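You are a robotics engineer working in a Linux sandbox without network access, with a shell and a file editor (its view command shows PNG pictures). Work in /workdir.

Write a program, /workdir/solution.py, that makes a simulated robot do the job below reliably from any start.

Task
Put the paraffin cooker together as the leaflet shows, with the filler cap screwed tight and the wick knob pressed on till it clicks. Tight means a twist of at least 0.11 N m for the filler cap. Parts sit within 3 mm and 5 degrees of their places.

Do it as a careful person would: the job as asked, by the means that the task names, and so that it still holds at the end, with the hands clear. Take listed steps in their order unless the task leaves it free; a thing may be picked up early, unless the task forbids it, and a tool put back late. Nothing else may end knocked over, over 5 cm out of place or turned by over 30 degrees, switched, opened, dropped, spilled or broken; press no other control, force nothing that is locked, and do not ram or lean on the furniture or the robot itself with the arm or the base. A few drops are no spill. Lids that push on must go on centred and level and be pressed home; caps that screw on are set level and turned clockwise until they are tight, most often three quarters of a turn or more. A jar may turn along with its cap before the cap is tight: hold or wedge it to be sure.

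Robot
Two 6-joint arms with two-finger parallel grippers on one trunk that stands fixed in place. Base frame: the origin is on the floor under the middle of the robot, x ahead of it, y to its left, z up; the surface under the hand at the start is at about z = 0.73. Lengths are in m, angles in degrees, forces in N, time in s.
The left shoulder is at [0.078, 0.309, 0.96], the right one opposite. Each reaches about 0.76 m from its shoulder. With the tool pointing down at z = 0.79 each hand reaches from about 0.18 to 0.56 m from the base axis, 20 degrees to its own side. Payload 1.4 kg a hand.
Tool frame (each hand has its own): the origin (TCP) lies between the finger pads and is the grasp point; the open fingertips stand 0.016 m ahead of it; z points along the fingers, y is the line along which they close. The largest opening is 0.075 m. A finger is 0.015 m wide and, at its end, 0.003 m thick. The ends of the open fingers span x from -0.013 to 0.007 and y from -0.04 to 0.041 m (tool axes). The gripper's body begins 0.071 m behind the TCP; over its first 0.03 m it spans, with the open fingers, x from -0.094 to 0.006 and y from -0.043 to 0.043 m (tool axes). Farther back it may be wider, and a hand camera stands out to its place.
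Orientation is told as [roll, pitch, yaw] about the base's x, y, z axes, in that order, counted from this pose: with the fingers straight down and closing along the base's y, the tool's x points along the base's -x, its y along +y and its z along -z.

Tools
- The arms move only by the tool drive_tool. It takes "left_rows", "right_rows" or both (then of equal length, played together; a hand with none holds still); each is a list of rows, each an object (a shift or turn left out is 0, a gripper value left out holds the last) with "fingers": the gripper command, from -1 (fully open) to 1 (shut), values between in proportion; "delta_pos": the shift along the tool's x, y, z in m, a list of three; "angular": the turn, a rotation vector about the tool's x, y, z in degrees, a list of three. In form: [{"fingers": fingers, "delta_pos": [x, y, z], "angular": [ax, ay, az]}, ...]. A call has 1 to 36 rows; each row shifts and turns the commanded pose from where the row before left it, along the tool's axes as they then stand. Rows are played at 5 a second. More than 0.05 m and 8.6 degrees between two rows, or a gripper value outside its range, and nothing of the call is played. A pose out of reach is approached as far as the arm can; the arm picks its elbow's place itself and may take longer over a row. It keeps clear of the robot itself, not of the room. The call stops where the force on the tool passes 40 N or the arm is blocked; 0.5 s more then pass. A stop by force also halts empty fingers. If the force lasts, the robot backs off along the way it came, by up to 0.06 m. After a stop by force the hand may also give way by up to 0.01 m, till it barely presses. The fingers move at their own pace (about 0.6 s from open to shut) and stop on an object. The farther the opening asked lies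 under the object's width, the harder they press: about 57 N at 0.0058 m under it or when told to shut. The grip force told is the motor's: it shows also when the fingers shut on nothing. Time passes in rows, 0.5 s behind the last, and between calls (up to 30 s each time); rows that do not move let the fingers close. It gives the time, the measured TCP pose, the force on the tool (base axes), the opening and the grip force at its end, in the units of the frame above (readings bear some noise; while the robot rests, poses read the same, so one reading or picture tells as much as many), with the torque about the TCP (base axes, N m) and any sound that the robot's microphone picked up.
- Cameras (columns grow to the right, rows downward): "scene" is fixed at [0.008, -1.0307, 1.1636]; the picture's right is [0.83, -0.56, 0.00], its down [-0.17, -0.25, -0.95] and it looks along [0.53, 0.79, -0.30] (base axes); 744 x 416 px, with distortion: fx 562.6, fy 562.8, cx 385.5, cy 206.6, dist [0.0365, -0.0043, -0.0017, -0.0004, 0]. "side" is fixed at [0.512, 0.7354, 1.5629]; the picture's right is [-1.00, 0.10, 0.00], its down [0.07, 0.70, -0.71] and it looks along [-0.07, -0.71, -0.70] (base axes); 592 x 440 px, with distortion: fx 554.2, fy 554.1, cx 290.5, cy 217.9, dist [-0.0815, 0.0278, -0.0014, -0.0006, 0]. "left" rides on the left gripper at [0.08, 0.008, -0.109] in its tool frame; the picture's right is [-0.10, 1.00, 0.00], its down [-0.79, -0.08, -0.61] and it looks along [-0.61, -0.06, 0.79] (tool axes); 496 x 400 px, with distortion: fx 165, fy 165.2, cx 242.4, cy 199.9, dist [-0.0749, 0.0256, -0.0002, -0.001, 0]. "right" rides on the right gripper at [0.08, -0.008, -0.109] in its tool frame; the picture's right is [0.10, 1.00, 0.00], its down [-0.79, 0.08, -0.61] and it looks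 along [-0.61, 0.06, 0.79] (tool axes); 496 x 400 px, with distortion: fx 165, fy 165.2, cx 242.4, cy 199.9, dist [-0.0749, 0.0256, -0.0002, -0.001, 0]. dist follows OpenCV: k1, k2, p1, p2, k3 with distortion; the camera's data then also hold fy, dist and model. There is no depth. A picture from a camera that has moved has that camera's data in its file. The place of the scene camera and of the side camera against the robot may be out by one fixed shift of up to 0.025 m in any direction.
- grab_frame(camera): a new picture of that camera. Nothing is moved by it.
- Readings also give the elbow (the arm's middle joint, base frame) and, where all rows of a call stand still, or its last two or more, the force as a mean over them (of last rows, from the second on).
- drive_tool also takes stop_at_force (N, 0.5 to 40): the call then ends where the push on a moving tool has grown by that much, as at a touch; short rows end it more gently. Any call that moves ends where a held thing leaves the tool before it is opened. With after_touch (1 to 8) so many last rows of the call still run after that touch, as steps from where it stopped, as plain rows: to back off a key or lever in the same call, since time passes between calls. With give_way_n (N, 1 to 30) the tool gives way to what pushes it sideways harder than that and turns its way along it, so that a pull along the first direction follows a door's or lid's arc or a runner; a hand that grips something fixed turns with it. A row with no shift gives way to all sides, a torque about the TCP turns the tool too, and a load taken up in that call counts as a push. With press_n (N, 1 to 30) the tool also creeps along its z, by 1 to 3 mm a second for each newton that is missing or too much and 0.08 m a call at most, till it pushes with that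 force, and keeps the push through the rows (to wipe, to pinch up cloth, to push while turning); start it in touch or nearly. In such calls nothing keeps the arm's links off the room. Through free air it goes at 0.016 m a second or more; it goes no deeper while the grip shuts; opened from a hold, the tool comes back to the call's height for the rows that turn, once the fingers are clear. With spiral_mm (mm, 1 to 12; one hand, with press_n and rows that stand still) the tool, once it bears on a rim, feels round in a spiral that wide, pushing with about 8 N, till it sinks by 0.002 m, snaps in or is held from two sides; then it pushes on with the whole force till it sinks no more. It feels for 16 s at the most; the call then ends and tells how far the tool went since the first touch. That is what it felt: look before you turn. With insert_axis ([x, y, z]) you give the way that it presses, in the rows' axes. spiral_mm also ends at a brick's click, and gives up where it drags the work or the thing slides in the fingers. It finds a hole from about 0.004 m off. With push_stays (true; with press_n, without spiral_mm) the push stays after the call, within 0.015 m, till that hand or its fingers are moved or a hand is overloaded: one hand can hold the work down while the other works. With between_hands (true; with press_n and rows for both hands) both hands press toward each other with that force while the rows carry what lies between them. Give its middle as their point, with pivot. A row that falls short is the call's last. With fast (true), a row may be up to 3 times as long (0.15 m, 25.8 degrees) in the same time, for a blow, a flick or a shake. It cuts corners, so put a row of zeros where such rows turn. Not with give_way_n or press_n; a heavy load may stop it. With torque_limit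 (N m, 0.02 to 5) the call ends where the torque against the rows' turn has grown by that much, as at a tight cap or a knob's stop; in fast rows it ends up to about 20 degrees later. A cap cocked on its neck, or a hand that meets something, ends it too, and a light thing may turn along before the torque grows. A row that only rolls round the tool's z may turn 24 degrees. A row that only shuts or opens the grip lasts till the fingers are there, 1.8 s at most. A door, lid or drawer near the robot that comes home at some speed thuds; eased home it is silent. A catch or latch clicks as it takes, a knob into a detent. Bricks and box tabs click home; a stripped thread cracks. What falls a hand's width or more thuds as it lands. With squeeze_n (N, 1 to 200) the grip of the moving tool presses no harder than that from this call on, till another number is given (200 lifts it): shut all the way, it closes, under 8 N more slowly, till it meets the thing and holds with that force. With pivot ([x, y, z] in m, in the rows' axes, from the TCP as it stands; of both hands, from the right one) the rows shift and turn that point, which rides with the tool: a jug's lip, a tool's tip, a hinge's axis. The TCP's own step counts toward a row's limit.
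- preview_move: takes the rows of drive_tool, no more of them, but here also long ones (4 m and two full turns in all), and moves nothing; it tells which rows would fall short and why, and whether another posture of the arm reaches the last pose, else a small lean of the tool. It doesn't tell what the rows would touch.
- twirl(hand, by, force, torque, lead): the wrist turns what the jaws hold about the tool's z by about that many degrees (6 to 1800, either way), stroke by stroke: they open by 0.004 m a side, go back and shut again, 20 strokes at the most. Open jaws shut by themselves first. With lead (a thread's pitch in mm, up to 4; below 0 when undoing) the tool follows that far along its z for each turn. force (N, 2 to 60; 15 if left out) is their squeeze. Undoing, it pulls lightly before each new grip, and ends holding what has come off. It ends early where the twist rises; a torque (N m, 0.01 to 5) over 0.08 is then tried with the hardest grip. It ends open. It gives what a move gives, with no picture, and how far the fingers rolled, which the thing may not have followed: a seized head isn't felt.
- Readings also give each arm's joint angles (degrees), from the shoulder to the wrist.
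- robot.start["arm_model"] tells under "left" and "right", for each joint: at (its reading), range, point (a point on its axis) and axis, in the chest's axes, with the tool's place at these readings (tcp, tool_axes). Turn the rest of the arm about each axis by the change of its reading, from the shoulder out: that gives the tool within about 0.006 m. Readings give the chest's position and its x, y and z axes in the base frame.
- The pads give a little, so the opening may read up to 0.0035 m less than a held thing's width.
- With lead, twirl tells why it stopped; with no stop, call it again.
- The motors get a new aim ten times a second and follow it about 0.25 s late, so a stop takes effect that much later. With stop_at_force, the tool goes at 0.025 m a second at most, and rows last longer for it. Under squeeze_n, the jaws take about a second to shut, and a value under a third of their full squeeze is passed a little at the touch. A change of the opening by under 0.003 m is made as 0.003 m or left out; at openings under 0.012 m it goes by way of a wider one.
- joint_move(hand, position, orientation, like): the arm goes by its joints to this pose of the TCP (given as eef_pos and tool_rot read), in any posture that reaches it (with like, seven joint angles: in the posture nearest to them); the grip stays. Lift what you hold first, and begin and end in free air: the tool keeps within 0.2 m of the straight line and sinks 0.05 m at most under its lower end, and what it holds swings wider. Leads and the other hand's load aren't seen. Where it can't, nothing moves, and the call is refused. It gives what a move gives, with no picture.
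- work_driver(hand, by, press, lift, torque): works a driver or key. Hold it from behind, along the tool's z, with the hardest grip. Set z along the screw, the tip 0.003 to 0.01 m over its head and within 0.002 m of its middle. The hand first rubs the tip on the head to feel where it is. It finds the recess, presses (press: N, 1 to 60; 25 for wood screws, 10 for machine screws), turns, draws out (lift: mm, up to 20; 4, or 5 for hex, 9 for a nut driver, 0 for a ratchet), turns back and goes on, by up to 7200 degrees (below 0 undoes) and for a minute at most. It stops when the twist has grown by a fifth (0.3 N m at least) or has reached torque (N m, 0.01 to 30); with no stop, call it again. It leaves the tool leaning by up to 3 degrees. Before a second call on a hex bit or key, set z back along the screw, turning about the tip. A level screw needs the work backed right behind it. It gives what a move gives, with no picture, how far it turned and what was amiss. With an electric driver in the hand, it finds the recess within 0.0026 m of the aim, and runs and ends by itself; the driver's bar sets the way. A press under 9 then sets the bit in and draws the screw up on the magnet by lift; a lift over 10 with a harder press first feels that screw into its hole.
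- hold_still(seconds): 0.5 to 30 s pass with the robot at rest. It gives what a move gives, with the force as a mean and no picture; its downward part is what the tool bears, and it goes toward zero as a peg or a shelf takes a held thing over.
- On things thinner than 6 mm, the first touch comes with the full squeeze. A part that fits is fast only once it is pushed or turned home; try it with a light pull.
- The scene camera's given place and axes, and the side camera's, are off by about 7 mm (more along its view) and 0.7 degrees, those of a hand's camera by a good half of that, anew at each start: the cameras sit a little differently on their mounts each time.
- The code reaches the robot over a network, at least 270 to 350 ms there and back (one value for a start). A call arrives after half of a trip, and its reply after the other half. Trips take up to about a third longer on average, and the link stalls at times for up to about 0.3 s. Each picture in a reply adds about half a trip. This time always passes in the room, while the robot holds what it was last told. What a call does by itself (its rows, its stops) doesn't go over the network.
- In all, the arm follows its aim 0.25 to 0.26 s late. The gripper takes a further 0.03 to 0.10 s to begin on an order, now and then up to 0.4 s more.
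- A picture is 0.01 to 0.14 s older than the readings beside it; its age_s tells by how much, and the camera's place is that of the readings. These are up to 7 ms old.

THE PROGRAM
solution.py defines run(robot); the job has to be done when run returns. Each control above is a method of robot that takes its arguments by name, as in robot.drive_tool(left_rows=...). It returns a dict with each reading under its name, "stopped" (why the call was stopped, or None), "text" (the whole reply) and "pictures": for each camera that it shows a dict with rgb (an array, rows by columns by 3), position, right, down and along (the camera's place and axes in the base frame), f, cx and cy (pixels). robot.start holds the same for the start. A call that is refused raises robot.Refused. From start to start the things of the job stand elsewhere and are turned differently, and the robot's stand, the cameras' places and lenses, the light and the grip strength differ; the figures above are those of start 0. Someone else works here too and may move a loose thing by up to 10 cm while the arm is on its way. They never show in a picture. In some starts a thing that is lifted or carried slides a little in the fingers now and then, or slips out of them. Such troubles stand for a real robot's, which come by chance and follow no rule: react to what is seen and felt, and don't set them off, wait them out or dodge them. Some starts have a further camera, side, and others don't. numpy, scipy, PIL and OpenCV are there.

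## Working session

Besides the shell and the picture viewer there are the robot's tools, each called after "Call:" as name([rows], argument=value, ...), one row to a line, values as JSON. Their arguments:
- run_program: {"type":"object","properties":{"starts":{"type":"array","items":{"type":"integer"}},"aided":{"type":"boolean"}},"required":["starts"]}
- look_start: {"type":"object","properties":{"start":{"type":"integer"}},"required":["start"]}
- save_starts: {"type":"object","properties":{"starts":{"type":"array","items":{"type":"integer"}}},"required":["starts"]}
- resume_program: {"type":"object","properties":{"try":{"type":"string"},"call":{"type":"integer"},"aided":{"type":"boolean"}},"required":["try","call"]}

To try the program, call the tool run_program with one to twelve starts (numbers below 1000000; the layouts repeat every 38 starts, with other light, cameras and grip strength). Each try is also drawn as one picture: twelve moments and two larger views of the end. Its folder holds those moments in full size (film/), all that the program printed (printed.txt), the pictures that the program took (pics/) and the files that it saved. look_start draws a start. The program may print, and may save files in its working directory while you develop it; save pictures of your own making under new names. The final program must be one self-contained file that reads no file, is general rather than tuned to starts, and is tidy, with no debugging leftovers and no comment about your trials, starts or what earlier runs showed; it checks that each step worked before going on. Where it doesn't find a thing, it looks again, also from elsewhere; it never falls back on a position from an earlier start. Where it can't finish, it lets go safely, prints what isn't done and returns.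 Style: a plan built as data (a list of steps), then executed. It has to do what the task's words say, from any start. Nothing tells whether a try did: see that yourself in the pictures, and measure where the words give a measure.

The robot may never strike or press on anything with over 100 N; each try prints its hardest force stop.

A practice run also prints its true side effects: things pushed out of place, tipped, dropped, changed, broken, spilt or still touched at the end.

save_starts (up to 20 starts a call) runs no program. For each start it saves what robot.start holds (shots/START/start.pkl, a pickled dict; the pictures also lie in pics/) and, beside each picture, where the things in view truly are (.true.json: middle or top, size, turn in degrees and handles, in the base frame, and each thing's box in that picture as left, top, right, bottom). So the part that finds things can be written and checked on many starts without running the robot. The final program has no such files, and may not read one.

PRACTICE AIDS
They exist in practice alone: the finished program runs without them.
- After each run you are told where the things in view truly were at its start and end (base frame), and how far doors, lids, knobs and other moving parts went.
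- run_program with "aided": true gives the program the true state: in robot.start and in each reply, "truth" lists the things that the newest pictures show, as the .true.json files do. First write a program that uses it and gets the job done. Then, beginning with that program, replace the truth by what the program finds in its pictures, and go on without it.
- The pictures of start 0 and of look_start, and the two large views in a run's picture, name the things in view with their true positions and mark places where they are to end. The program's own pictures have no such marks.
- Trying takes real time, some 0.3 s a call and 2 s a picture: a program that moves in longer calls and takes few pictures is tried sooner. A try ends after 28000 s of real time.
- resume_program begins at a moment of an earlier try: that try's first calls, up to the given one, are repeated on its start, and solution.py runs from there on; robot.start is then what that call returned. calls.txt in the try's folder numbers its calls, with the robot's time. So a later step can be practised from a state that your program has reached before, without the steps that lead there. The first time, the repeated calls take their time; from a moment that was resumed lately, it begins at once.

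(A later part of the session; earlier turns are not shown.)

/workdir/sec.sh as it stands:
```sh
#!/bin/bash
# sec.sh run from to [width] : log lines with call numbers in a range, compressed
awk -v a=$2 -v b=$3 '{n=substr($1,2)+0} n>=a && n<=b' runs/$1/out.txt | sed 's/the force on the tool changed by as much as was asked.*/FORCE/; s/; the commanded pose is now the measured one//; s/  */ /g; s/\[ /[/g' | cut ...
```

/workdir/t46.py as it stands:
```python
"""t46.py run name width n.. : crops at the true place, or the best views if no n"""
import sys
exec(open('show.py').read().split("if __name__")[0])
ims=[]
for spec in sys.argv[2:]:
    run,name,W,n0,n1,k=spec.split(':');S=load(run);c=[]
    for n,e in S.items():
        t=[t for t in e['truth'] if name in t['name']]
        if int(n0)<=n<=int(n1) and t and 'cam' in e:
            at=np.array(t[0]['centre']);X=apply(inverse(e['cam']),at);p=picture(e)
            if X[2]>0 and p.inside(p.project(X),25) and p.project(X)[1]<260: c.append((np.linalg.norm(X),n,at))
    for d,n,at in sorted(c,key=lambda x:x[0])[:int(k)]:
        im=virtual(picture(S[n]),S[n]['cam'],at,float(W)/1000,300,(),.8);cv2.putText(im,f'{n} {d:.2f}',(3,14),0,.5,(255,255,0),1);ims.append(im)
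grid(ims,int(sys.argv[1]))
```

Call:
run_program(starts=[43,48,65], aided=true)

```text
start 43: the program ran to its end; ended at 5215 s after 3013 calls; force stops 7, the hardest at 45 N; side effects: none; picture: runs/018_start43/film.png
truly, at the start (base frame, m): cooker tank middle [0.5, -0.147, 0.773], turned -90.0 degrees; wick carrier middle [0.359, 0.011, 0.749], turned -23.0 degrees; inner flame tube middle [0.312, -0.16, 0.772], turned 70.0 degrees; outer flame tube middle [0.33, -0.361, 0.772], turned 103.0 degrees; burner jacket middle [0.37, -0.469, 0.777], turned 98.0 degrees; flame spreader middle [0.308, -0.269, 0.744], turned 121.0 degrees; filler strainer middle [0.308, -0.086, 0.746], turned -130.0 degrees; cooker leg middle [0.46, 0.235, 0.798], turned -90.0 degrees; cooker leg middle [0.505, 0.235, 0.798], turned -90.0 degrees; cooker leg middle [0.55, 0.235, 0.798], turned -90.0 degrees; cooker leg middle [0.595, 0.235, 0.798], turned -90.0 degrees; cooker top middle [0.537, 0.083, 0.744], turned -90.0 degrees; pot stand middle [0.56, -0.4, 0.745], turned -92.0 degrees; filler cap middle [0.343, 0.178, 0.741], turned -132.0 degrees; wick knob middle [0.735, 0.133, 0.739], turned -27.0 degrees; blue mailer right inner wall middle [0.407, 0.435, 0.731], turned to 0.0 degrees (shut 90.0, open 0.0)
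truly, at the end (base frame, m): cooker tank middle [0.505, -0.145, 0.773], turned -89.0 degrees; wick carrier middle [0.505, -0.145, 0.799], turned 33.0 degrees; inner flame tube middle [0.505, -0.145, 0.844], turned -8.0 degrees; outer flame tube middle [0.505, -0.146, 0.838], turned 179.0 degrees; burner jacket middle [0.505, -0.145, 0.848], turned -77.0 degrees; flame spreader middle [0.506, -0.145, 0.89], turned 79.0 degrees; filler strainer middle [0.465, -0.035, 0.74], turned -88.0 degrees; cooker leg middle [0.449, -0.202, 0.842], turned -122.0 degrees; cooker leg middle [0.562, -0.201, 0.842], turned -78.0 degrees; cooker leg middle [0.561, -0.088, 0.842], turned -51.0 degrees; cooker leg middle [0.595, 0.235, 0.798], turned -90.0 degrees; cooker top middle [0.538, 0.083, 0.744], turned -90.0 degrees; pot stand middle [0.56, -0.4, 0.745], turned -92.0 degrees; filler cap middle [0.504, -0.068, 0.816], turned 89.0 degrees; wick knob middle [0.355, -0.166, 0.739], turned 68.0 degrees; cooker leaflet middle [0.771, -0.145, 0.863], turned -90.0 degrees
truly, parts that move: blue mailer right inner wall turns from 90 (shut) to 0 (open) degrees: 0 at the start, 0 to 0 on the way, 0 at the end; blue mailer right front ear turns from 90 (shut) to 0 (open) degrees: -0 at the start, -0 to -0 on the way, -0 at the end
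e it lies; trying again
put in filler strainer: the fallen filler strainer cannot be taken where it lies; trying again
put in filler strainer: the fallen filler strainer cannot be taken where it lies; trying again
put in filler strainer: the fallen filler strainer cannot be taken where it lies; trying again
put in filler strainer: the fallen filler strainer cannot be taken where it lies; trying again
put in wick knob: dropped on purpose; trying again
put in wick knob: the wick knob does not go into its place; trying again
put in wick knob: the wick knob does not go into its place; trying again
put in wick knob: the wick knob does not go into its place; trying again
put in wick knob: the wick knob does not go into its place; trying again
put in wick knob: the wick knob does not go into its place; trying again
put in wick knob: the wick knob does not go into its place; trying again
click wick knob: the knob did not click; trying again
click wick knob: the wick knob is not where it was; trying again
click wick knob: the knob did not click; trying again
click wick knob: the knob did not click; trying again
click wick knob: the knob did not click; trying again
click wick knob: the knob did not click; trying again
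click wick knob: the knob did not click; trying again
put in filler cap: dropped on purpose; trying again
put in filler cap: the filler cap is not where it was; trying again
put in filler cap: the filler cap is not where it was; trying again
put in filler cap: the filler cap is not where it was; trying again
put in filler cap: the filler cap is not where it was; trying again
put in filler cap: the filler cap is not where it was; trying again
put in wick carrier: dropped on purpose; trying again
put in inner flame tube: dropped on purpose; trying again
put in outer flame tube: dropped on purpose; trying again
put in burner jacket: dropped on purpose; trying again
put in flame spreader: dropped on purpose; trying again
put in flame spreader: the pot stand is not where it was; trying again
put in flame spreader: the flame spreader is not where it was; trying again
put in leg 1: dropped on purpose; trying again
put in leg 1: the leg 1 is not where it was; trying again
put in leg 1: the leg 1 is not where it was; trying again
put in leg 1: the leg 1 is not where it was; trying again
put in leg 1: the leg 1 does not go into its place; trying again
put in leg 2: the leg 2 does not go into its place; trying again
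put in leg 3: dropped on purpose; trying again

start 48: the program ran to its end; ended at 5008 s after 2591 calls; force stops 1, the hardest at 41 N; side effects: none; picture: runs/018_start48/film.png
truly, at the start (base frame, m): cooker tank middle [0.462, -0.092, 0.773], turned -93.0 degrees; wick carrier middle [0.37, 0.089, 0.749], turned -114.0 degrees; inner flame tube middle [0.307, -0.251, 0.772], turned 75.0 degrees; outer flame tube middle [0.311, -0.324, 0.772], turned -4.0 degrees; burner jacket middle [0.422, -0.53, 0.777], turned -90.0 degrees; flame spreader middle [0.315, -0.182, 0.744], turned 10.0 degrees; filler strainer middle [0.389, 0.155, 0.746], turned 137.0 degrees; cooker leg middle [0.46, 0.285, 0.798], turned -90.0 degrees; cooker leg middle [0.505, 0.285, 0.798], turned -90.0 degrees; cooker leg middle [0.55, 0.285, 0.798], turned -90.0 degrees; cooker leg middle [0.595, 0.285, 0.798], turned -90.0 degrees; cooker top middle [0.53, 0.14, 0.744], turned -92.0 degrees; pot stand middle [0.493, -0.34, 0.745], turned -110.0 degrees; filler cap middle [0.298, 0.037, 0.741], turned 122.0 degrees; wick knob middle [0.748, 0.289, 0.739], turned 50.0 degrees; blue mailer right front ear middle [0.324, 0.553, 0.731], turned to -0.0 degrees (shut 90.0, open 0.0)
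truly, at the end (base frame, m): 
truly, parts that move: blue mailer right front ear turns from 90 (shut) to 0 (open) degrees: -0 at the start, -0 to -0 on the way, -0 at the end; blue mailer right inner wall turns from 90 (shut) to 0 (open) degrees: 0 at the start, 0 to 0 on the way, 0 at the end
; trying again
put in wick knob: the wick knob does not go into its place; trying again
click wick knob: the knob did not click; trying again
click wick knob: the wick knob is not where it was; trying again
click wick knob: the knob did not click; trying again
click wick knob: the knob did not click; trying again
click wick knob: the knob did not click; trying again
click wick knob: the knob did not click; trying again
click wick knob: the knob did not click; trying again
put in filler cap: dropped on purpose; trying again
put in filler cap: the fallen filler cap cannot be taken where it lies; trying again
put in filler cap: the fallen filler cap cannot be taken where it lies; trying again
put in filler cap: the fallen filler cap cannot be taken where it lies; trying again
put in filler cap: the fallen filler cap cannot be taken where it lies; trying again
put in filler cap: the fallen filler cap cannot be taken where it lies; trying again
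put in filler cap: the fallen filler cap cannot be taken where it lies; trying again
put in wick carrier: dropped on purpose; trying again
put in inner flame tube: dropped on purpose; trying again
put in inner flame tube: the fallen inner flame tube cannot be taken where it lies; trying again
put in inner flame tube: the fallen inner flame tube cannot be taken where it lies; trying again
put in inner flame tube: the fallen inner flame tube cannot be taken where it lies; trying again
put in inner flame tube: the fallen inner flame tube cannot be taken where it lies; trying again
put in inner flame tube: the fallen inner flame tube cannot be taken where it lies; trying again
put in inner flame tube: the fallen inner flame tube cannot be taken where it lies; trying again
put in outer flame tube: dropped on purpose; trying again
put in burner jacket: dropped on purpose; trying again
put in flame spreader: dropped on purpose; trying again
put in flame spreader: no hand can bring the flame spreader to its place; trying again
put in flame spreader: no hand can bring the flame spreader to its place; trying again
put in flame spreader: no hand can bring the flame spreader to its place; trying again
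put in flame spreader: no hand can bring the flame spreader to its place; trying again
put in flame spreader: the flame spreader is not seen in its place; trying again
put in flame spreader: the flame spreader is not to be found; trying again
put in leg 1: dropped on purpose; trying again
put in leg 3: dropped on purpose; trying again

start 65: the program ran to its end; ended at 2897 s after 1786 calls; force stops 0; side effects: none; picture: runs/018_start65/film.png
truly, at the start (base frame, m): cooker tank middle [0.505, 0.004, 0.773], turned 87.0 degrees; wick carrier middle [0.322, 0.175, 0.749], turned -13.0 degrees; inner flame tube middle [0.377, -0.284, 0.772], turned 176.0 degrees; outer flame tube middle [0.518, -0.172, 0.772], turned 171.0 degrees; burner jacket middle [0.373, -0.423, 0.777], turned 41.0 degrees; flame spreader middle [0.6, -0.164, 0.744], turned 156.0 degrees; filler strainer middle [0.329, 0.061, 0.746], turned 48.0 degrees; cooker leg middle [0.46, 0.385, 0.798], turned -90.0 degrees; cooker leg middle [0.505, 0.385, 0.798], turned -90.0 degrees; cooker leg middle [0.55, 0.385, 0.798], turned -90.0 degrees; cooker leg middle [0.595, 0.385, 0.798], turned -90.0 degrees; cooker top middle [0.537, 0.233, 0.744], turned -90.0 degrees; pot stand middle [0.563, -0.412, 0.745], turned 92.0 degrees; filler cap middle [0.313, 0.382, 0.741], turned 136.0 degrees; wick knob middle [0.366, -0.023, 0.739], turned 36.0 degrees; blue mailer right inner wall middle [0.407, 0.585, 0.731], turned to 0.0 degrees (shut 90.0, open 0.0)
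truly, at the end (base frame, m): cooker tank middle [0.509, 0.005, 0.773], turned 87.0 degrees; wick carrier middle [0.51, 0.005, 0.799], turned -37.0 degrees; inner flame tube middle [0.51, 0.005, 0.844], turned -144.0 degrees; outer flame tube middle [0.501, -0.124, 0.76], turned -94.0 degrees; burner jacket middle [0.51, 0.006, 0.843], turned -5.0 degrees; flame spreader middle [0.51, 0.005, 0.89], turned -137.0 degrees; filler strainer middle [0.505, -0.072, 0.802], turned 147.0 degrees; cooker leg middle [0.563, -0.055, 0.842], turned 149.0 degrees; cooker leg middle [0.569, 0.058, 0.842], turned -138.0 degrees; cooker leg middle [0.449, -0.048, 0.842], turned 145.0 degrees; cooker leg middle [0.595, 0.385, 0.798], turned -90.0 degrees; cooker top middle [0.537, 0.233, 0.744], turned -90.0 degrees; pot stand middle [0.563, -0.412, 0.745], turned 92.0 degrees; filler cap middle [0.4, -0.146, 0.742], turned -45.0 degrees; wick knob middle [0.586, 0.0, 0.81], turned -20.0 degrees; cooker leaflet middle [0.758, -0.057, 0.863], turned -90.0 degrees
truly, parts that move: blue mailer right inner wall turns from 90 (shut) to 0 (open) degrees: 0 at the start, 0 to 0 on the way, 0 at the end
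put in filler strainer: dropped on purpose; trying again
put in wick knob: dropped on purpose; trying again
put in filler cap: dropped on purpose; trying again
put in filler cap: the filler cap does not go into its place; trying again
put in filler cap: the filler cap does not go into its place; trying again
put in filler cap: the filler cap does not go into its place; trying again
put in filler cap: the filler cap does not go into its place; trying again
put in filler cap: the filler cap does not go into its place; trying again
put in filler cap: the filler cap does not go into its place; trying again
put in wick carrier: dropped on purpose; trying again
put in inner flame tube: dropped on purpose; trying again
put in outer flame tube: dropped on purpose; trying again
put in outer flame tube: the fallen outer flame tube cannot be taken where it lies; trying again
put in outer flame tube: the fallen outer flame tube cannot be taken where it lies; trying again
put in outer flame tube: the fallen outer flame tube cannot be taken where it lies; trying again
put in outer flame tube: the fallen outer flame tube cannot be taken where it lies; trying again
put in outer flame tube: the fallen outer flame tube cannot be taken where it lies; trying again
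put in outer flame tube: the fallen outer flame tube cannot be taken where it lies; trying again
put in burner jacket: dropped on purpose; trying again
put in flame spreader: dropped on purpose; trying again
put in leg 1: dropped on purpose; trying again
put in leg 3: dropped on purpose; trying again
```

```bash
cd /workdir; cat > brief.sh <<'E'
#!/bin/bash
# brief.sh run [from to] : the story of a run
./sec.sh $1 ${2:-0} ${3:-99999} 400 | grep -E "==|DROP|inspect|take |tip |PRINT|FAILED|TRUE|rake|Error|LOOK" | sed 's/; trying again//; s/PRINT [a-z]* [a-z 0-9]*: /!! /; s/ t [0-9]* real [0-9]*//; s/\.\([] ]\)/\1/g; s/filler //g; s/flame //g; s/wick //g; s/burner //g' | grep -v "tip .* to None" | awk '{k=$0; sub(/^\[[0-9]*\]/,"",k); if (k!=p) print; p=k}' | cut -c1-${4:-135}
E
chmod +x brief.sh; ./brief.sh 018_start65
```

```text
[30] == put in strainer
[30] take strainer right lean 28 yaw 45 cost 2.6
[40] DROP strainer [430 120 57] t61 h40
[41] !! dropped on purpose
[41] LOOK FOR strainer
[55] inspect strainer True 0.64/0 0.38/82 0.38/82 0.36/180 [434 120 16] t0 h-0 true [431 119 16] t0
[55] take strainer left lean 42 yaw 315 cost 2.9
[90] TRUE strainer [-1 77] 56 tilt 0 yaw 54.0 tank[3,-1,0]/-0
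[90] == put in knob
[90] take knob left lean 48 yaw 315 cost 3.0
[100] DROP knob [370 -61 23] t56 h-88
[101] !! dropped on purpose
[101] LOOK FOR knob
[117] inspect knob True 0.59/0 0.41/90 0.45/90 0.59/180 [377 -50 10] t0 h-0 true [374 -49 9] t0
[117] take knob left lean 48 yaw 330 cost 3.0
[148] TRUE knob [-77 -0] 72 tilt 0 yaw -107.0 tank[2,0,0]/-0
[148] == click knob
[160] TRUE knob [-77 -0] 72 tilt 0 yaw -107.0 tank[2,0,0]/-0
[160] == put in cap
[160] take cap left lean 42 yaw 90 cost 3.6
[171] DROP cap [341 330 61] t67 h160
[172] !! dropped on purpose
[172] LOOK FOR cap
[186] inspect cap True 0.63/0 0.42/89 0.46/91 0.63/180 [360 281 11] t0 h0 true [356 281 12] t180
[186] take cap left lean 42 yaw 45 cost 3.4
[309] !! the cap does not go into its place
[320] take cap right lean 28 yaw 15 cost 2.7
[446] !! the cap does not go into its place
[457] take cap right lean 28 yaw 15 cost 2.7
[580] !! the cap does not go into its place
[591] take cap right lean 28 yaw 15 cost 2.7
[718] !! the cap does not go into its place
[729] take cap right lean 28 yaw 15 cost 2.7
[853] !! the cap does not go into its place
[864] take cap right lean 28 yaw 15 cost 2.7
[989] !! the cap does not go into its place
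[1000] take cap right lean 28 yaw 15 cost 2.7
[1125] FAILED cap the cap does not go into its place true [504 -68 112] t179
[1136] == put in carrier
[1136] take carrier right lean 42 yaw 60 cost 5.7
[1147] DROP carrier [339 120 43] t67 h125
[1148] !! dropped on purpose
[1148] LOOK FOR carrier
[1164] inspect carrier True 0.22/1 0.60/90 0.34/90 0.29/180 [312 130 22] t90 h161 true [309 129 23] t90
[1164] tip carrier [329.6 123.9 752.2] tilt 90 to 20 at [340 60 0] carri[21,-5,28]T90
[1164] take carrier right lean -19 yaw 0 cost 3.6
[1192] inspect carrier True 0.67/0 0.36/90 0.25/90 0.40/179 [336 59 19] t0 h5 true [333 59 19] t0
[1192] take carrier right lean 42 yaw 45 cost 5.6
[1223] TRUE carrier [0 0] 50 tilt 0 yaw -124.0 tank[2,-2,0]/-0
[1223] == put in inner tube
[1223] take inner tube right lean 35 yaw 0 cost 2.0
[1233] DROP inner tube [430 -269 76] t70 h100
[1234] !! dropped on purpose
[1234] LOOK FOR inner tube
[1248] inspect inner tube True 0.26/0 0.58/90 [436 -268 18] t90 h110 true [435 -266 18] t90
[1248] tip inner tube [450.6 -308.1 748.3] tilt 90 to 180 at [340 30 0] inner[16,-42,23]T90
[1248] take inner tube right lean -34 yaw 0 cost 3.0
[1276] inspect inner tube True 0.60/0 0.30/91 [343 34 42] t0 h-1 true [340 35 42] t180
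[1276] take inner tube left lean 35 yaw 315 cost 1.8
[1326] TRUE inner tube [-0 1] 72 tilt 180 yaw -230.0 tank[1,-1,0]/-0
[1326] == put in outer tube
[1326] take outer tube right lean 42 yaw 15 cost 2.3
[1338] DROP outer tube [490 -240 63] t60 h-115
[1339] !! dropped on purpose
[1339] LOOK FOR outer tube
[1351] inspect outer tube True 0.31/1 0.56/91 [502 -124 30] t91 h-4 true [501 -124 30] t90
[1351] !! the fallen outer tube cannot be taken where it lies
[1351] FAILED outer tube the fallen outer tube cannot be taken where it lies true [501 -124 30] t90
[1351] == put in jacket
[1351] take jacket right lean 42 yaw 345 cost 2.4
[1363] DROP jacket [432 -269 74] t76 h138
[1364] !! dropped on purpose
[1364] LOOK FOR jacket
[1377] inspect jacket True 0.25/0 0.62/90 [355 -322 49] t90 h31 true [354 -321 49] t90
[1377] tip jacket [315.1 -346.7 779.4] tilt 90 to 20 at [430 -270 0] jacke[-39,-26,69]T90
[1377] tip jacket [315.1 -346.7 779.4] tilt 90 to 90 at [370 -240 0] jacke[-39,-26,69]T90
[1377] take jacket right lean -24 yaw 0 cost 4.9
[1407] inspect jacket True 0.34/3 0.61/90 [371 -242 50] t90 h91 true [371 -241 49] t90
[1407] tip jacket [371.8 -288.9 779.7] tilt 90 to 0 at [460 -240 0] jacke[1,-48,70]T90
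[1407] take jacket right lean -44 yaw 0 cost 3.6
[1437] inspect jacket True 0.62/1 0.32/90 [468 -240 47] t1 h-1 true [466 -237 47] t0
[1437] take jacket right lean 42 yaw 0 cost 2.4
[1466] TRUE jacket [0 -1] 66 tilt 0 yaw -92.0 tank[1,-2,0]/0
[1466] == put in spreader
[1466] take spreader right lean 42 yaw 45 cost 3.8
[1477] DROP spreader [580 -269 65] t55 h-8
[1478] !! dropped on purpose
[1478] LOOK FOR spreader
[1491] inspect spreader True 0.31/1 0.58/142 0.36/179 [527 -238 14] t142 h-37 true [525 -237 14] t143
[1491] tip spreader [520.1 -233 754.9] tilt 142 to 141 at [370 -270 0] sprea[-5,4,38]T143
[1491] take spreader right lean 16 yaw 0 cost 1.8
[1519] inspect spreader True 0.26/0 0.57/141 0.29/180 [371 -271 14] t141 h13 true [371 -271 14] t143
[1519] tip spreader [363 -273 754.7] tilt 141 to 66 at [490 -270 0] sprea[-8,-2,41]T143
[1519] take spreader right lean -24 yaw 0 cost 3.2
[1547] inspect spreader True 0.61/1 0.32/141 0.59/180 [478 -269 14] t1 h-0 true [476 -267 14] t0
[1547] take spreader right lean 42 yaw 0 cost 3.5
[1575] TRUE spreader [0 0] 147 tilt 0 yaw -224.0 tank[1,-2,0]/-0
[1575] == put in leg 1
[1575] take leg 1 left lean 48 yaw 0 cost 3.2
[1586] DROP leg 1 [341 300 96] t103 h-76
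[1587] !! dropped on purpose
[1587] LOOK FOR leg 1
[1600] inspect leg 1 True 0.27/0 0.45/90 [371 327 6] t90 h125 true [372 328 6] t90
[1600] tip leg 1 [406.7 275.6 736.1] tilt 90 to 0 at [-67.5 0 0 ] leg1[35,-52,8]T90
[1600] take leg 1 left lean -34 yaw 0 cost 3.1
[1642] take leg 1 left lean 48 yaw 0 cost 3.2
[1673] TRUE leg 1 [-57 57] 50 tilt 180 yaw 62.0 tank[1,-2,0]/0
[1673] == put in leg 2
[1673] take leg 2 left lean 42 yaw 0 cost 2.9
[1726] TRUE leg 2 [-57 -56] 50 tilt 0 yaw -225.0 tank[2,-3,0]/-1
[1726] == put in leg 3
[1726] take leg 3 left lean 35 yaw 0 cost 2.5
[1737] DROP leg 3 [340 297 79] t68 h-85
[1738] !! dropped on purpose
[1738] LOOK FOR leg 3
[1752] inspect leg 3 True 0.26/0 0.56/89 [356 290 6] t89 h88 true [357 291 6] t90
[1752] tip leg 3 [353.4 227.2 734.5] tilt 89 to 0 at [56.5 56.5 0 ] leg3[-4,-64,5]T90
[1752] take leg 3 left lean -34 yaw 0 cost 2.9
[1786] TRUE leg 3 [57 56] 50 tilt 180 yaw 58.0 tank[2,-1,0]/-1
```

```bash
cd /workdir; ./brief.sh 018_start43 | grep -v -E "LOOK|dropped on|DROP|click|take knob|knob does not go" | cut -c1-125; echo; ./brief.sh 018_start48 | grep -v -E "LOOK|dropped on|DROP|click|take knob|knob does not go" | cut -c1-125
```

```text
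[30] == put in strainer
[30] take strainer right lean 20 yaw 75 cost 2.7
[58] inspect strainer True 0.32/0 0.49/82 0.36/81 0.26/180 [469 -34 10] t82 h-14 true [465 -35 10] t84
[58] !! the fallen strainer cannot be taken where it lies
[58] FAILED strainer the fallen strainer cannot be taken where it lies true [465 -35 10] t84
[58] == put in knob
[58] rake knob [736 135 730] to [678 150.5 730 ] leg 1 lean 65
[58] take leg 1 left lean 35 yaw 0 cost 1.7
[146] raked [676.1 147.7 730 ] knob[2,1,0]
[170] inspect knob True 0.59/0 0.41/90 0.42/90 0.59/180 [668 200 9] t180 h-0 true [665 199 9] t0
[170] tip knob [668.4 199.7 748.5] tilt 180 to 114 at [340 90 0] knob[3,1,19]
[199] inspect knob True 0.39/0 0.61/89 0.61/91 0.39/180 [348 94 14] t89 h3 true [345 95 14] t88
[199] tip knob [338.5 94 744.3] tilt 89 to 24 at [370 -90 0] knob[-7,-1,20]T88
[227] inspect knob True 0.57/0 0.41/90 0.41/90 0.57/180 [371 -92 9] t180 h-0 true [368 -93 9] t0
[227] tip knob [371.3 -92.4 748.4] tilt 180 to 114 at [340 120 0] knob[3,1,18]
[255] inspect knob True 0.38/1 0.61/89 0.61/91 0.38/179 [345 119 14] t91 h179 true [342 119 14] t88
[255] tip knob [354.2 118.5 744.6] tilt 91 to 24 at [400 -270 0] knob[12,0,21]T88
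[285] inspect knob True 0.55/0 0.42/90 0.42/90 0.55/180 [397 -266 10] t0 h-0 true [395 -265 9] t180
[1230] !! the knob is not where it was
[1243] inspect knob True 0.58/0 0.31/89 0.31/91 [367 -178 9] t0 h0 true [368 -179 15] t180
[1358] == put in cap
[1358] take cap right lean 35 yaw 60 cost 2.9
[1385] inspect cap True 0.50/0 0.31/90 0.31/90 0.51/180 [326 -8 11] t180 h0 true [324 -9 12] t180
[1385] tip cap [325.9 -8.1 752.7] tilt 180 to 114 at [400 -330 0] cap[2,1,23]T180
[1385] take cap right lean 46 yaw 0 cost 2.5
[1388] !! the cap is not where it was
[1403] inspect cap True 0.47/0 0.33/90 0.32/90 0.47/179 [326 -9 12] t0 h-0 true [324 -9 12] t180
[1403] take cap right lean 35 yaw 30 cost 2.7
[1406] !! the cap is not where it was
[1421] inspect cap True 0.44/0 0.30/90 0.28/90 0.43/180 [327 -8 11] t0 h-0 true [324 -9 12] t180
[1421] take cap right lean 28 yaw 30 cost 2.8
[1424] !! the cap is not where it was
[1439] inspect cap False 0.41/0 0.29/90 0.30/90 0.42/180 [326 -9 11] t0 h-0 true [324 -9 12] t180
[1473] inspect cap False 0.41/0 0.29/90 0.29/90 0.40/180 [325 -9 11] t0 h-0 true [324 -9 12] t180
[1507] inspect cap True 0.43/0 0.28/90 0.28/90 0.43/180 [326 -8 11] t0 h-0 true [324 -9 12] t180
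[1507] take cap right lean 42 yaw 30 cost 2.9
[1510] !! the cap is not where it was
[1525] inspect cap False 0.41/0 0.28/90 0.28/90 0.41/180 [325 -9 11] t0 h-0 true [324 -9 12] t180
[1559] inspect cap False 0.40/0 0.27/90 0.27/90 0.41/180 [325 -9 11] t0 h-0 true [324 -9 12] t180
[1593] inspect cap True 0.43/0 0.27/90 0.27/90 0.43/180 [327 -8 11] t180 h0 true [324 -9 12] t180
[1593] tip cap [326.7 -8.3 752.3] tilt 180 to 114 at [400 -330 0] cap[3,1,22]T180
[1593] take cap right lean 41 yaw 0 cost 2.4
[1596] !! the cap is not where it was
[1611] inspect cap True 0.43/0 0.27/90 0.27/90 0.43/180 [327 -8 11] t180 h0 true [324 -9 12] t180
[1611] tip cap [326.6 -8.4 752.3] tilt 180 to 114 at [400 -330 0] cap[3,1,22]T180
[1611] take cap right lean 51 yaw 0 cost 2.8
[1640] inspect cap True 0.34/0 0.55/90 0.56/90 0.33/180 [409 -322 17] t90 h35 true [406 -321 17] t90
[1640] tip cap [399.2 -328.8 746.7] tilt 90 to 90 at [310 -90 0] cap[-7,-8,20]T90
[1640] take cap right lean 11 yaw 0 cost 1.5
[1669] inspect cap True 0.30/0 0.53/90 0.53/90 0.30/180 [309 -88 17] t90 h-148 true [307 -89 17] t90
[1669] tip cap [318.4 -81.7 746.9] tilt 90 to 90 at [370 -240 0] cap[11,7,21]T90
[1669] take cap right lean 6 yaw 0 cost 1.4
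[1697] inspect cap True 0.33/0 0.51/90 0.51/90 0.33/180 [370 -241 17] t90 h30 true [368 -240 16] t90
[1697] tip cap [360 -247 746.6] tilt 90 to 90 at [400 -300 0] cap[-8,-7,21]T90
[1697] take cap right lean 11 yaw 0 cost 1.4
[1725] inspect cap True 0.37/0 0.55/90 0.55/90 0.37/180 [400 -302 17] t90 h-180 true [398 -301 16] t90
[1725] tip cap [411.7 -302 746.5] tilt 90 to 24 at [370 -240 0] cap[14,-1,21]T90
[1725] take cap right lean 26 yaw 0 cost 4.7
[1753] inspect cap True 0.52/0 0.29/90 0.28/90 0.51/180 [368 -239 11] t0 h-0 true [366 -239 11] t0
[1753] take cap right lean 28 yaw 15 cost 2.8
[1781] TRUE cap [0 77] 75 tilt 0 yaw 179.0 tank[2,-1,0]/0
[1781] == put in carrier
[1781] take carrier right lean 35 yaw 45 cost 5.3
[1806] inspect carrier True 0.68/0 0.31/91 0.26/91 0.36/180 [347 81 19] t0 h3 true [344 81 19] t0
[1806] take carrier right lean 35 yaw 45 cost 5.4
[1838] TRUE carrier [1 0] 50 tilt 0 yaw 127.0 tank[2,1,0]/0
[1838] == put in inner tube
[1838] take inner tube right lean 20 yaw 45 cost 1.6
[1864] inspect inner tube True 0.18/0 0.47/91 [309 -124 18] t91 h95 true [307 -125 18] t90
[1864] tip inner tube [312.5 -166.4 748.2] tilt 91 to 0 at [340 90 0] inner[6,-41,24]T90
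[1864] take inner tube right lean -34 yaw 0 cost 2.9
[1892] inspect inner tube True 0.60/0 0.31/90 [343 97 42] t0 h-0 true [341 97 42] t180
[1892] take inner tube right lean 28 yaw 60 cost 1.8
[1944] TRUE inner tube [1 1] 72 tilt 180 yaw 84.0 tank[2,-1,0]/-0
[1944] == put in outer tube
[1944] take outer tube right lean 28 yaw 315 cost 2.0
[1969] inspect outer tube True 0.21/0 0.50/90 [420 -304 30] t90 h116 true [419 -303 30] t90
[1969] tip outer tube [439 -341.3 760 ] tilt 90 to 166 at [340 60 0] outer[20,-38,36]T90
[1969] take outer tube right lean -24 yaw 0 cost 3.2
[1999] inspect outer tube True 0.53/1 0.22/90 [333 46 42] t1 h-1 true [330 46 42] t180
[1999] take outer tube right lean 28 yaw 45 cost 1.9
[2027] TRUE outer tube [2 1] 66 tilt 180 yaw -86.0 tank[2,-1,0]/-0
[2027] == put in jacket
[2027] take jacket right lean 28 yaw 315 cost 3.0
[2055] inspect jacket True 0.67/0 0.41/90 [407 22 47] t0 h2 true [404 21 47] t0
[2055] take jacket right lean 35 yaw 30 cost 3.1
[2086] TRUE jacket [1 0] 66 tilt 0 yaw -12.0 tank[2,0,0]/0
[2086] == put in spreader
[2086] take spreader right lean 28 yaw 315 cost 3.5
[2110] inspect spreader True 0.50/1 0.30/141 0.56/180 [351 -208 12] t180 h0 true [349 -209 14] t0
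[2110] tip spreader [350.9 -208.2 755.6] tilt 180 to 142 at [310 -240 0] sprea[2,1,26]
[2110] take spreader right lean 21 yaw 0 cost 1.8
[2121] !! the pot stand is not where it was
[2138] tip spreader [347.8 -300.7 754.5] tilt 141 to 66 at [340 -300 0] sprea[28,-3,24]
[2138] take spreader right lean 36 yaw 0 cost 3.3
[2141] !! the spreader is not where it was
[2155] inspect spreader True 0.57/0 0.35/141 0.53/180 [322 -298 13] t0 h0 true [320 -298 14] t0
[2155] take spreader right lean 28 yaw 315 cost 3.5
[2183] TRUE spreader [0 0] 147 tilt 0 yaw 169.0 tank[2,-1,0]/0
[2183] == put in leg 1
[2183] take leg 1 right lean 62 yaw 45 cost 4.2
[2211] inspect leg 1 True 0.23/0 0.51/91 [360 205 5] t91 h12 true [359 201 6] t90
[2211] tip leg 1 [299.2 192 736.2] tilt 91 to 180 at [-67.5 0 0 ] leg1[-60,-9,7]T90
[2211] take leg 1 left lean 11 yaw 0 cost 4.4
[2214] !! the leg 1 is not where it was
[2232] inspect leg 1 True 0.22/0 0.50/91 [360 205 5] t91 h12 true [359 201 6] t90
[2232] tip leg 1 [298.6 192.7 736.2] tilt 91 to 180 at [-67.5 0 0 ] leg1[-60,-8,7]T90
[2232] tip leg 1 [298.6 192.7 736.2] tilt 91 to 90 at [340 120 0] leg1[-60,-8,7]T90
[2232] take leg 1 left lean 6 yaw 0 cost 1.5
[2235] !! the leg 1 is not where it was
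[2250] inspect leg 1 True 0.25/0 0.52/91 [360 205 6] t91 h12 true [359 201 6] t90
[2250] tip leg 1 [298.8 192.3 736.3] tilt 91 to 180 at [-67.5 0 0 ] leg1[-60,-9,7]T90
[2250] tip leg 1 [298.8 192.3 736.3] tilt 91 to 90 at [340 120 0] leg1[-60,-9,7]T90
[2250] take leg 1 left lean 1 yaw 0 cost 1.5
[2253] !! the leg 1 is not where it was
[2268] inspect leg 1 True 0.21/0 0.51/91 [360 205 6] t91 h12 true [359 201 6] t90
[2268] tip leg 1 [298.7 192.3 736.4] tilt 91 to 180 at [-67.5 0 0 ] leg1[-60,-9,7]T90
[2268] tip leg 1 [298.7 192.3 736.4] tilt 91 to 90 at [340 120 0] leg1[-60,-9,7]T90
[2268] take leg 1 left lean 16 yaw 0 cost 1.5
[2296] inspect leg 1 True 0.35/0 0.59/90 [340 121 6] t90 h150 true [338 121 6] t90
[2296] tip leg 1 [393.7 89.8 735.5] tilt 90 to 180 at [-67.5 0 0 ] leg1[56,-31,6]T90
[2296] take leg 1 left lean -14 yaw 0 cost 3.3
[2327] take leg 1 right lean 62 yaw 45 cost 4.2
[2457] !! the leg 1 does not go into its place
[2735] TRUE leg 1 [-57 -58] 77 tilt 1 yaw -34.0 tank[0,0,0]/0
[2735] == put in leg 2
[2735] take leg 2 right lean 62 yaw 45 cost 4.6
[2862] !! the leg 2 does not go into its place
[2909] take leg 2 right lean 62 yaw 45 cost 4.6
[2952] TRUE leg 2 [56 -57] 50 tilt 0 yaw 11.0 tank[0,-1,0]/1
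[2952] == put in leg 3
[2952] take leg 3 left lean 54 yaw 0 cost 3.4
[2980] inspect leg 3 True 0.28/0 0.59/89 [334 180 6] t89 h92 true [333 179 6] t90
[2980] tip leg 3 [335.8 117.1 735.1] tilt 89 to 180 at [56.5 56.5 0 ] leg3[3,-62,5]T90
[2980] take leg 3 left lean -29 yaw 0 cost 2.9
[3013] TRUE leg 3 [57 56] 50 tilt 180 yaw 38.0 tank[1,-1,0]/-0

[30] == put in strainer
[30] take strainer left lean 28 yaw 330 cost 2.6
[57] inspect strainer True 0.35/1 0.55/82 0.38/82 0.37/179 [325 -66 11] t82 h-65 true [324 -64 10] t84
[57] tip strainer [318.1 -51.4 738.4] tilt 82 to 82 at [310 -60 0] strai[-6,13,15]T84
[57] take strainer right lean -9 yaw 0 cost 1.8
[86] inspect strainer True 0.34/0 0.53/82 0.36/82 0.36/180 [310 -63 11] t82 h-122 true [309 -62 10] t84
[86] tip strainer [318.4 -49.3 738.5] tilt 82 to 10 at [310 -60 0] strai[9,13,16]T84
[86] take strainer right lean 41 yaw 0 cost 2.8
[116] inspect strainer True 0.64/0 0.26/82 0.23/82 0.43/179 [311 -58 16] t0 h0 true [309 -58 16] t0
[116] take strainer right lean 28 yaw 45 cost 2.4
[147] TRUE strainer [1 77] 56 tilt 0 yaw 128.0 tank[1,1,0]/0
[147] == put in knob
[147] rake knob [748 291 730] to [705.6 333.4 730 ] leg 1 lean 65
[147] take leg 1 left lean 35 yaw 0 cost 1.7
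[191] raked [712.2 337 730 ] knob[-1,0,0]
[221] inspect knob True 0.57/0 0.40/90 0.39/90 0.56/180 [506 117 9] t0 h-0 true [505 117 9] t180
[1155] !! the knob is not where it was
[1170] inspect knob True 0.62/0 0.49/90 0.49/90 [311 -63 10] t0 h-0 true [311 -62 9] t180
[1279] == put in cap
[1279] take cap right lean 28 yaw 60 cost 2.6
[1306] inspect cap True 0.39/0 0.53/90 0.53/90 0.38/180 [559 26 16] t90 h-122 true [298 37 11] t0
[1306] !! the fallen cap cannot be taken where it lies
[1306] FAILED cap the fallen cap cannot be taken where it lies true [298 37 11] t0
[1306] == put in carrier
[1306] take carrier right lean 35 yaw 60 cost 5.4
[1333] inspect carrier True 0.25/0 0.62/90 0.22/90 0.28/179 [336 14 22] t90 h114 true [370 89 19] t0
[1333] tip carrier [343.1 -3 752.3] tilt 90 to 20 at [370 120 0] carri[-27,-92,22]
[1333] take carrier left lean 41 yaw 0 cost 2.5
[1361] inspect carrier True 0.67/0 0.32/91 0.29/90 0.35/180 [374 115 19] t0 h-0 true [370 89 19] t0
[1361] take carrier right lean 35 yaw 60 cost 5.5
[1392] TRUE carrier [-103 175] 0 tilt 0 yaw -21.0 tank[1,-1,0]/-0
[1392] == put in inner tube
[1392] take inner tube right lean 20 yaw 75 cost 1.9
[1418] inspect inner tube True 0.25/0 0.53/90 [358 -317 18] t90 h100 true [307 -251 42] t0
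[1418] !! the fallen inner tube cannot be taken where it lies
[1418] FAILED inner tube the fallen inner tube cannot be taken where it lies true [307 -251 42] t0
[1418] == put in outer tube
[1418] take outer tube right lean 28 yaw 45 cost 2.0
[1443] inspect outer tube True 0.55/1 0.34/90 [363 7 42] t1 h-5 true [311 -324 42] t0
[1443] take outer tube right lean 28 yaw 105 cost 2.1
[1469] TRUE outer tube [-141 -241] 0 tilt 0 yaw 89.0 tank[2,-2,0]/-0
[1469] == put in jacket
[1469] take jacket right lean 28 yaw 345 cost 3.0
[1494] inspect jacket True 0.60/0 0.39/90 [466 -490 47] t0 h-0 true [422 -530 47] t0
[1494] take jacket right lean 28 yaw 345 cost 3.0
[1523] TRUE jacket [-19 -441] 0 tilt 0 yaw 3.0 tank[1,-1,0]/-0
[1523] == put in spreader
[1523] take spreader right lean 20 yaw 30 cost 2.1
[1548] inspect spreader True 0.35/1 0.59/141 0.38/179 [316 -142 14] t141 h-53 true [315 -182 14] t0
[1548] tip spreader [311.1 -135 754.6] tilt 141 to 66 at [370 -420 0] sprea[-4,47,25]
[1548] tip spreader [311.1 -135 754.6] tilt 141 to 141 at [310 -180 0] sprea[-4,47,25]
[1548] take spreader right lean 1 yaw 0 cost 1.8
[1577] inspect spreader True 0.33/1 0.51/142 0.37/180 [314 -182 14] t142 h-161 true [315 -182 14] t0
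[1577] tip spreader [321.8 -178.9 754.4] tilt 142 to 141 at [340 -180 0] sprea[7,3,24]
[1577] take spreader right lean 11 yaw 0 cost 1.4
[1605] inspect spreader True 0.30/0 0.52/143 0.34/179 [339 -179 14] t143 h-139 true [315 -182 14] t0
[1605] tip spreader [344.8 -173.3 754.5] tilt 143 to 66 at [370 -420 0] sprea[30,9,25]
[1605] take spreader right lean 36 yaw 0 cost 3.0
[1632] inspect spreader True 0.49/0 0.33/141 0.52/180 [374 -443 12] t180 h-0 true [315 -182 14] t0
[1632] tip spreader [374.3 -442.7 755.4] tilt 180 to 141 at [370 -420 0] sprea[59,-261,25]
[1632] take spreader right lean 26 yaw 0 cost 1.6
[1659] inspect spreader True 0.53/1 0.29/141 0.56/180 [354 -414 12] t180 h-0 true [315 -182 14] t0
[1659] tip spreader [354.1 -414 755.6] tilt 180 to 141 at [370 -420 0] sprea[39,-232,26]
[1659] take spreader right lean 26 yaw 0 cost 1.7
[1686] inspect spreader True 0.54/1 0.33/141 0.56/180 [355 -408 12] t180 h-0 true [315 -182 14] t0
[1686] tip spreader [355.4 -408.1 755.7] tilt 180 to 141 at [400 -450 0] sprea[40,-226,26]
[1686] take spreader right lean -9 yaw 0 cost 1.8
[1714] inspect spreader True 0.52/0 0.29/141 0.52/180 [407 -451 12] t180 h-0 true [315 -182 14] t0
[1714] !! no hand can bring the spreader to its place
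[1714] tip spreader [406.8 -451.1 755.6] tilt 180 to 142 at [370 -210 0] sprea[92,-269,26]
[1714] take spreader right lean 31 yaw 0 cost 1.7
[1742] inspect spreader True 0.51/0 0.29/141 0.54/180 [354 -203 12] t180 h-0 true [315 -182 14] t0
[1742] tip spreader [353.5 -202.9 755.3] tilt 180 to 141 at [340 -180 0] sprea[39,-21,25]
[1742] take spreader right lean 21 yaw 0 cost 1.7
[1768] inspect spreader True 0.54/0 0.25/141 0.58/179 [348 -196 12] t179 h-0 true [315 -182 14] t0
[1768] tip spreader [347.8 -195.7 755.4] tilt 179 to 141 at [340 -180 0] sprea[33,-14,25]
[1768] take spreader right lean 21 yaw 0 cost 1.7
[1794] inspect spreader True 0.55/0 0.32/141 0.58/179 [348 -200 12] t179 h-0 true [315 -182 14] t0
[1794] tip spreader [347.8 -200 755.4] tilt 179 to 142 at [370 -210 0] sprea[33,-18,25]
[1794] take spreader right lean 21 yaw 0 cost 1.7
[1822] inspect spreader True 0.51/0 0.28/141 0.53/180 [359 -197 12] t180 h-0 true [315 -182 14] t0
[1822] tip spreader [358.7 -196.7 755.4] tilt 180 to 141 at [340 -180 0] sprea[44,-15,25]
[1822] take spreader right lean 21 yaw 0 cost 1.7
[1849] inspect spreader True 0.56/0 0.27/141 0.58/179 [349 -202 12] t179 h-0 true [315 -182 14] t0
[1849] tip spreader [348.8 -202 755.6] tilt 179 to 142 at [340 -180 0] sprea[34,-20,26]
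[1849] take spreader right lean 21 yaw 0 cost 1.7
[1875] inspect spreader True 0.54/1 0.31/141 0.58/179 [352 -196 12] t179 h-0 true [315 -182 14] t0
[1875] !! no hand can bring the spreader to its place
[1875] tip spreader [351.9 -196.3 755.4] tilt 179 to 141 at [340 -180 0] sprea[37,-14,25]
[1875] take spreader right lean 21 yaw 0 cost 1.7
[1901] inspect spreader True 0.56/0 0.33/141 0.59/179 [347 -201 12] t179 h-0 true [315 -182 14] t0
[1901] tip spreader [346.8 -201.1 755.7] tilt 179 to 141 at [340 -180 0] sprea[32,-19,26]
[1901] take spreader right lean 21 yaw 0 cost 1.7
[1927] inspect spreader True 0.55/1 0.33/141 0.58/179 [352 -195 12] t179 h-0 true [315 -182 14] t0
[1927] tip spreader [352 -194.7 755.6] tilt 179 to 142 at [340 -180 0] sprea[37,-13,26]
[1927] take spreader right lean 21 yaw 0 cost 1.7
[1953] inspect spreader True 0.53/1 0.30/141 0.58/179 [346 -192 12] t179 h-0 true [315 -182 14] t0
[1953] tip spreader [346 -192.2 755.6] tilt 179 to 142 at [370 -420 0] sprea[31,-10,26]
[1953] take spreader right lean 21 yaw 0 cost 1.7
[1979] inspect spreader True 0.50/0 0.31/141 0.54/180 [359 -421 13] t180 h-0 true [315 -182 14] t0
[1979] tip spreader [359.1 -421.5 756 ] tilt 180 to 141 at [370 -420 0] sprea[44,-239,26]
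[1979] take spreader right lean 26 yaw 0 cost 1.7
[2006] inspect spreader True 0.52/0 0.34/141 0.55/180 [354 -413 12] t180 h-0 true [315 -182 14] t0
[2006] tip spreader [353.5 -413.1 755.9] tilt 180 to 141 at [370 -420 0] sprea[39,-231,26]
[2006] take spreader right lean 21 yaw 0 cost 1.7
[2032] inspect spreader True 0.53/1 0.32/141 0.55/180 [354 -418 12] t180 h-0 true [315 -182 14] t0
[2032] !! no hand can bring the spreader to its place
[2032] tip spreader [354.4 -418 756 ] tilt 180 to 141 at [370 -420 0] sprea[39,-236,26]
[2032] take spreader right lean 26 yaw 0 cost 1.7
[2059] inspect spreader True 0.55/1 0.30/141 0.56/180 [358 -408 12] t180 h-0 true [315 -182 14] t0
[2059] tip spreader [357.8 -408 755.9] tilt 180 to 141 at [400 -450 0] sprea[43,-226,26]
[2059] take spreader right lean -9 yaw 0 cost 1.8
[2087] inspect spreader True 0.52/0 0.26/141 0.53/179 [407 -455 12] t179 h0 true [315 -182 14] t0
[2087] tip spreader [407.4 -455.1 755.9] tilt 179 to 142 at [400 -450 0] sprea[92,-273,26]
[2087] take spreader right lean 31 yaw 0 cost 1.7
[2114] inspect spreader True 0.51/0 0.33/141 0.51/180 [385 -444 12] t180 h-0 true [315 -182 14] t0
[2114] tip spreader [384.7 -444.2 756 ] tilt 180 to 141 at [370 -420 0] sprea[70,-262,26]
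[2114] take spreader right lean 31 yaw 0 cost 1.7
[2140] inspect spreader True 0.54/1 0.31/141 0.56/180 [358 -409 12] t180 h-0 true [315 -182 14] t0
[2140] tip spreader [357.7 -408.9 755.9] tilt 180 to 141 at [400 -450 0] sprea[43,-227,26]
[2140] take spreader right lean -9 yaw 0 cost 1.8
[2168] inspect spreader True 0.52/0 0.32/141 0.54/180 [409 -452 13] t180 h-0 true [315 -182 14] t0
[2168] tip spreader [409.1 -452.3 756 ] tilt 180 to 142 at [400 -450 0] sprea[94,-270,26]
[2168] take spreader right lean 31 yaw 0 cost 1.7
[2195] inspect spreader True 0.52/1 0.31/141 0.49/179 [389 -446 15] t1 h-0 true [315 -182 14] t0
[2195] !! no hand can bring the spreader to its place
[2195] take spreader right lean 28 yaw 330 cost 2.1
[2221] !! the spreader is not seen in its place
[2291] inspect spreader False 0.00/0 0.00/141 [565 435 14] t141 h-105 true [315 -182 14] t0
[2297] inspect spreader False 0.00/0 0.00/141 [523 435 14] t141 h-90 true [315 -182 14] t0
[2297] !! the spreader is not to be found
[2365] inspect spreader False 0.00/0 0.00/141 [568 435 14] t141 h-105 true [315 -182 14] t0
[2371] inspect spreader False 0.00/0 0.00/141 [523 435 14] t141 h-90 true [315 -182 14] t0
[2371] FAILED spreader the spreader is not to be found true [315 -182 14] t0
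[2371] == put in leg 1
[2371] take leg 1 left lean 54 yaw 0 cost 3.8
[2399] inspect leg 1 True 0.29/0 0.50/90 [360 140 5] t90 h26 true [460 286 68] t0
[2399] tip leg 1 [304.2 112.4 734.9] tilt 90 to 180 at [56.5 -56.5 0 ] leg1[-156,-174,-1]
[2399] take leg 1 right lean 31 yaw 0 cost 3.2
[2456] TRUE leg 1 [21 378] 6 tilt 0 yaw 3.0 tank[1,-2,0]/-1
[2456] == put in leg 2
[2456] take leg 2 left lean 48 yaw 0 cost 2.9
[2512] TRUE leg 2 [21 378] 6 tilt 0 yaw 3.0 tank[2,0,0]/-0
[2512] == put in leg 3
[2512] take leg 3 left lean 42 yaw 0 cost 2.8
[2538] inspect leg 3 True 0.48/0 0.33/90 [596 286 62] t0 h0 true [595 285 68] t0
[2538] take leg 3 left lean 48 yaw 15 cost 3.6
[2591] TRUE leg 3 [-24 376] 6 tilt 0 yaw 1.0 tank[1,0,0]/-0
```

```bash
cd /workdir; export OMP_NUM_THREADS=1; python3 t46.py 6 018_start65:cap:70:178:187:2 018_start43:cap:70:1375:1386:2 018_start43:cap:70:1630:1641:2  018_start43:cap:70:1745:1754:2 018_start43:knob:70:276:286:3  018_start43:knob:70:218:228:3 018_start43:knob:70:246:256:2 018_start65:knob:70:108:118:2 018_start43:spreader:80:2100:2111:3 018_start65:spreader:80:1538:1548:3; python3 -c "
import cv2;im=cv2.imread('v/a.png');cv2.imwrite('v/a.png',cv2.resize(im,None,fx=.75,fy=.75,interpolation=cv2.INTER_AREA))"
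```

```text
(no output)
```

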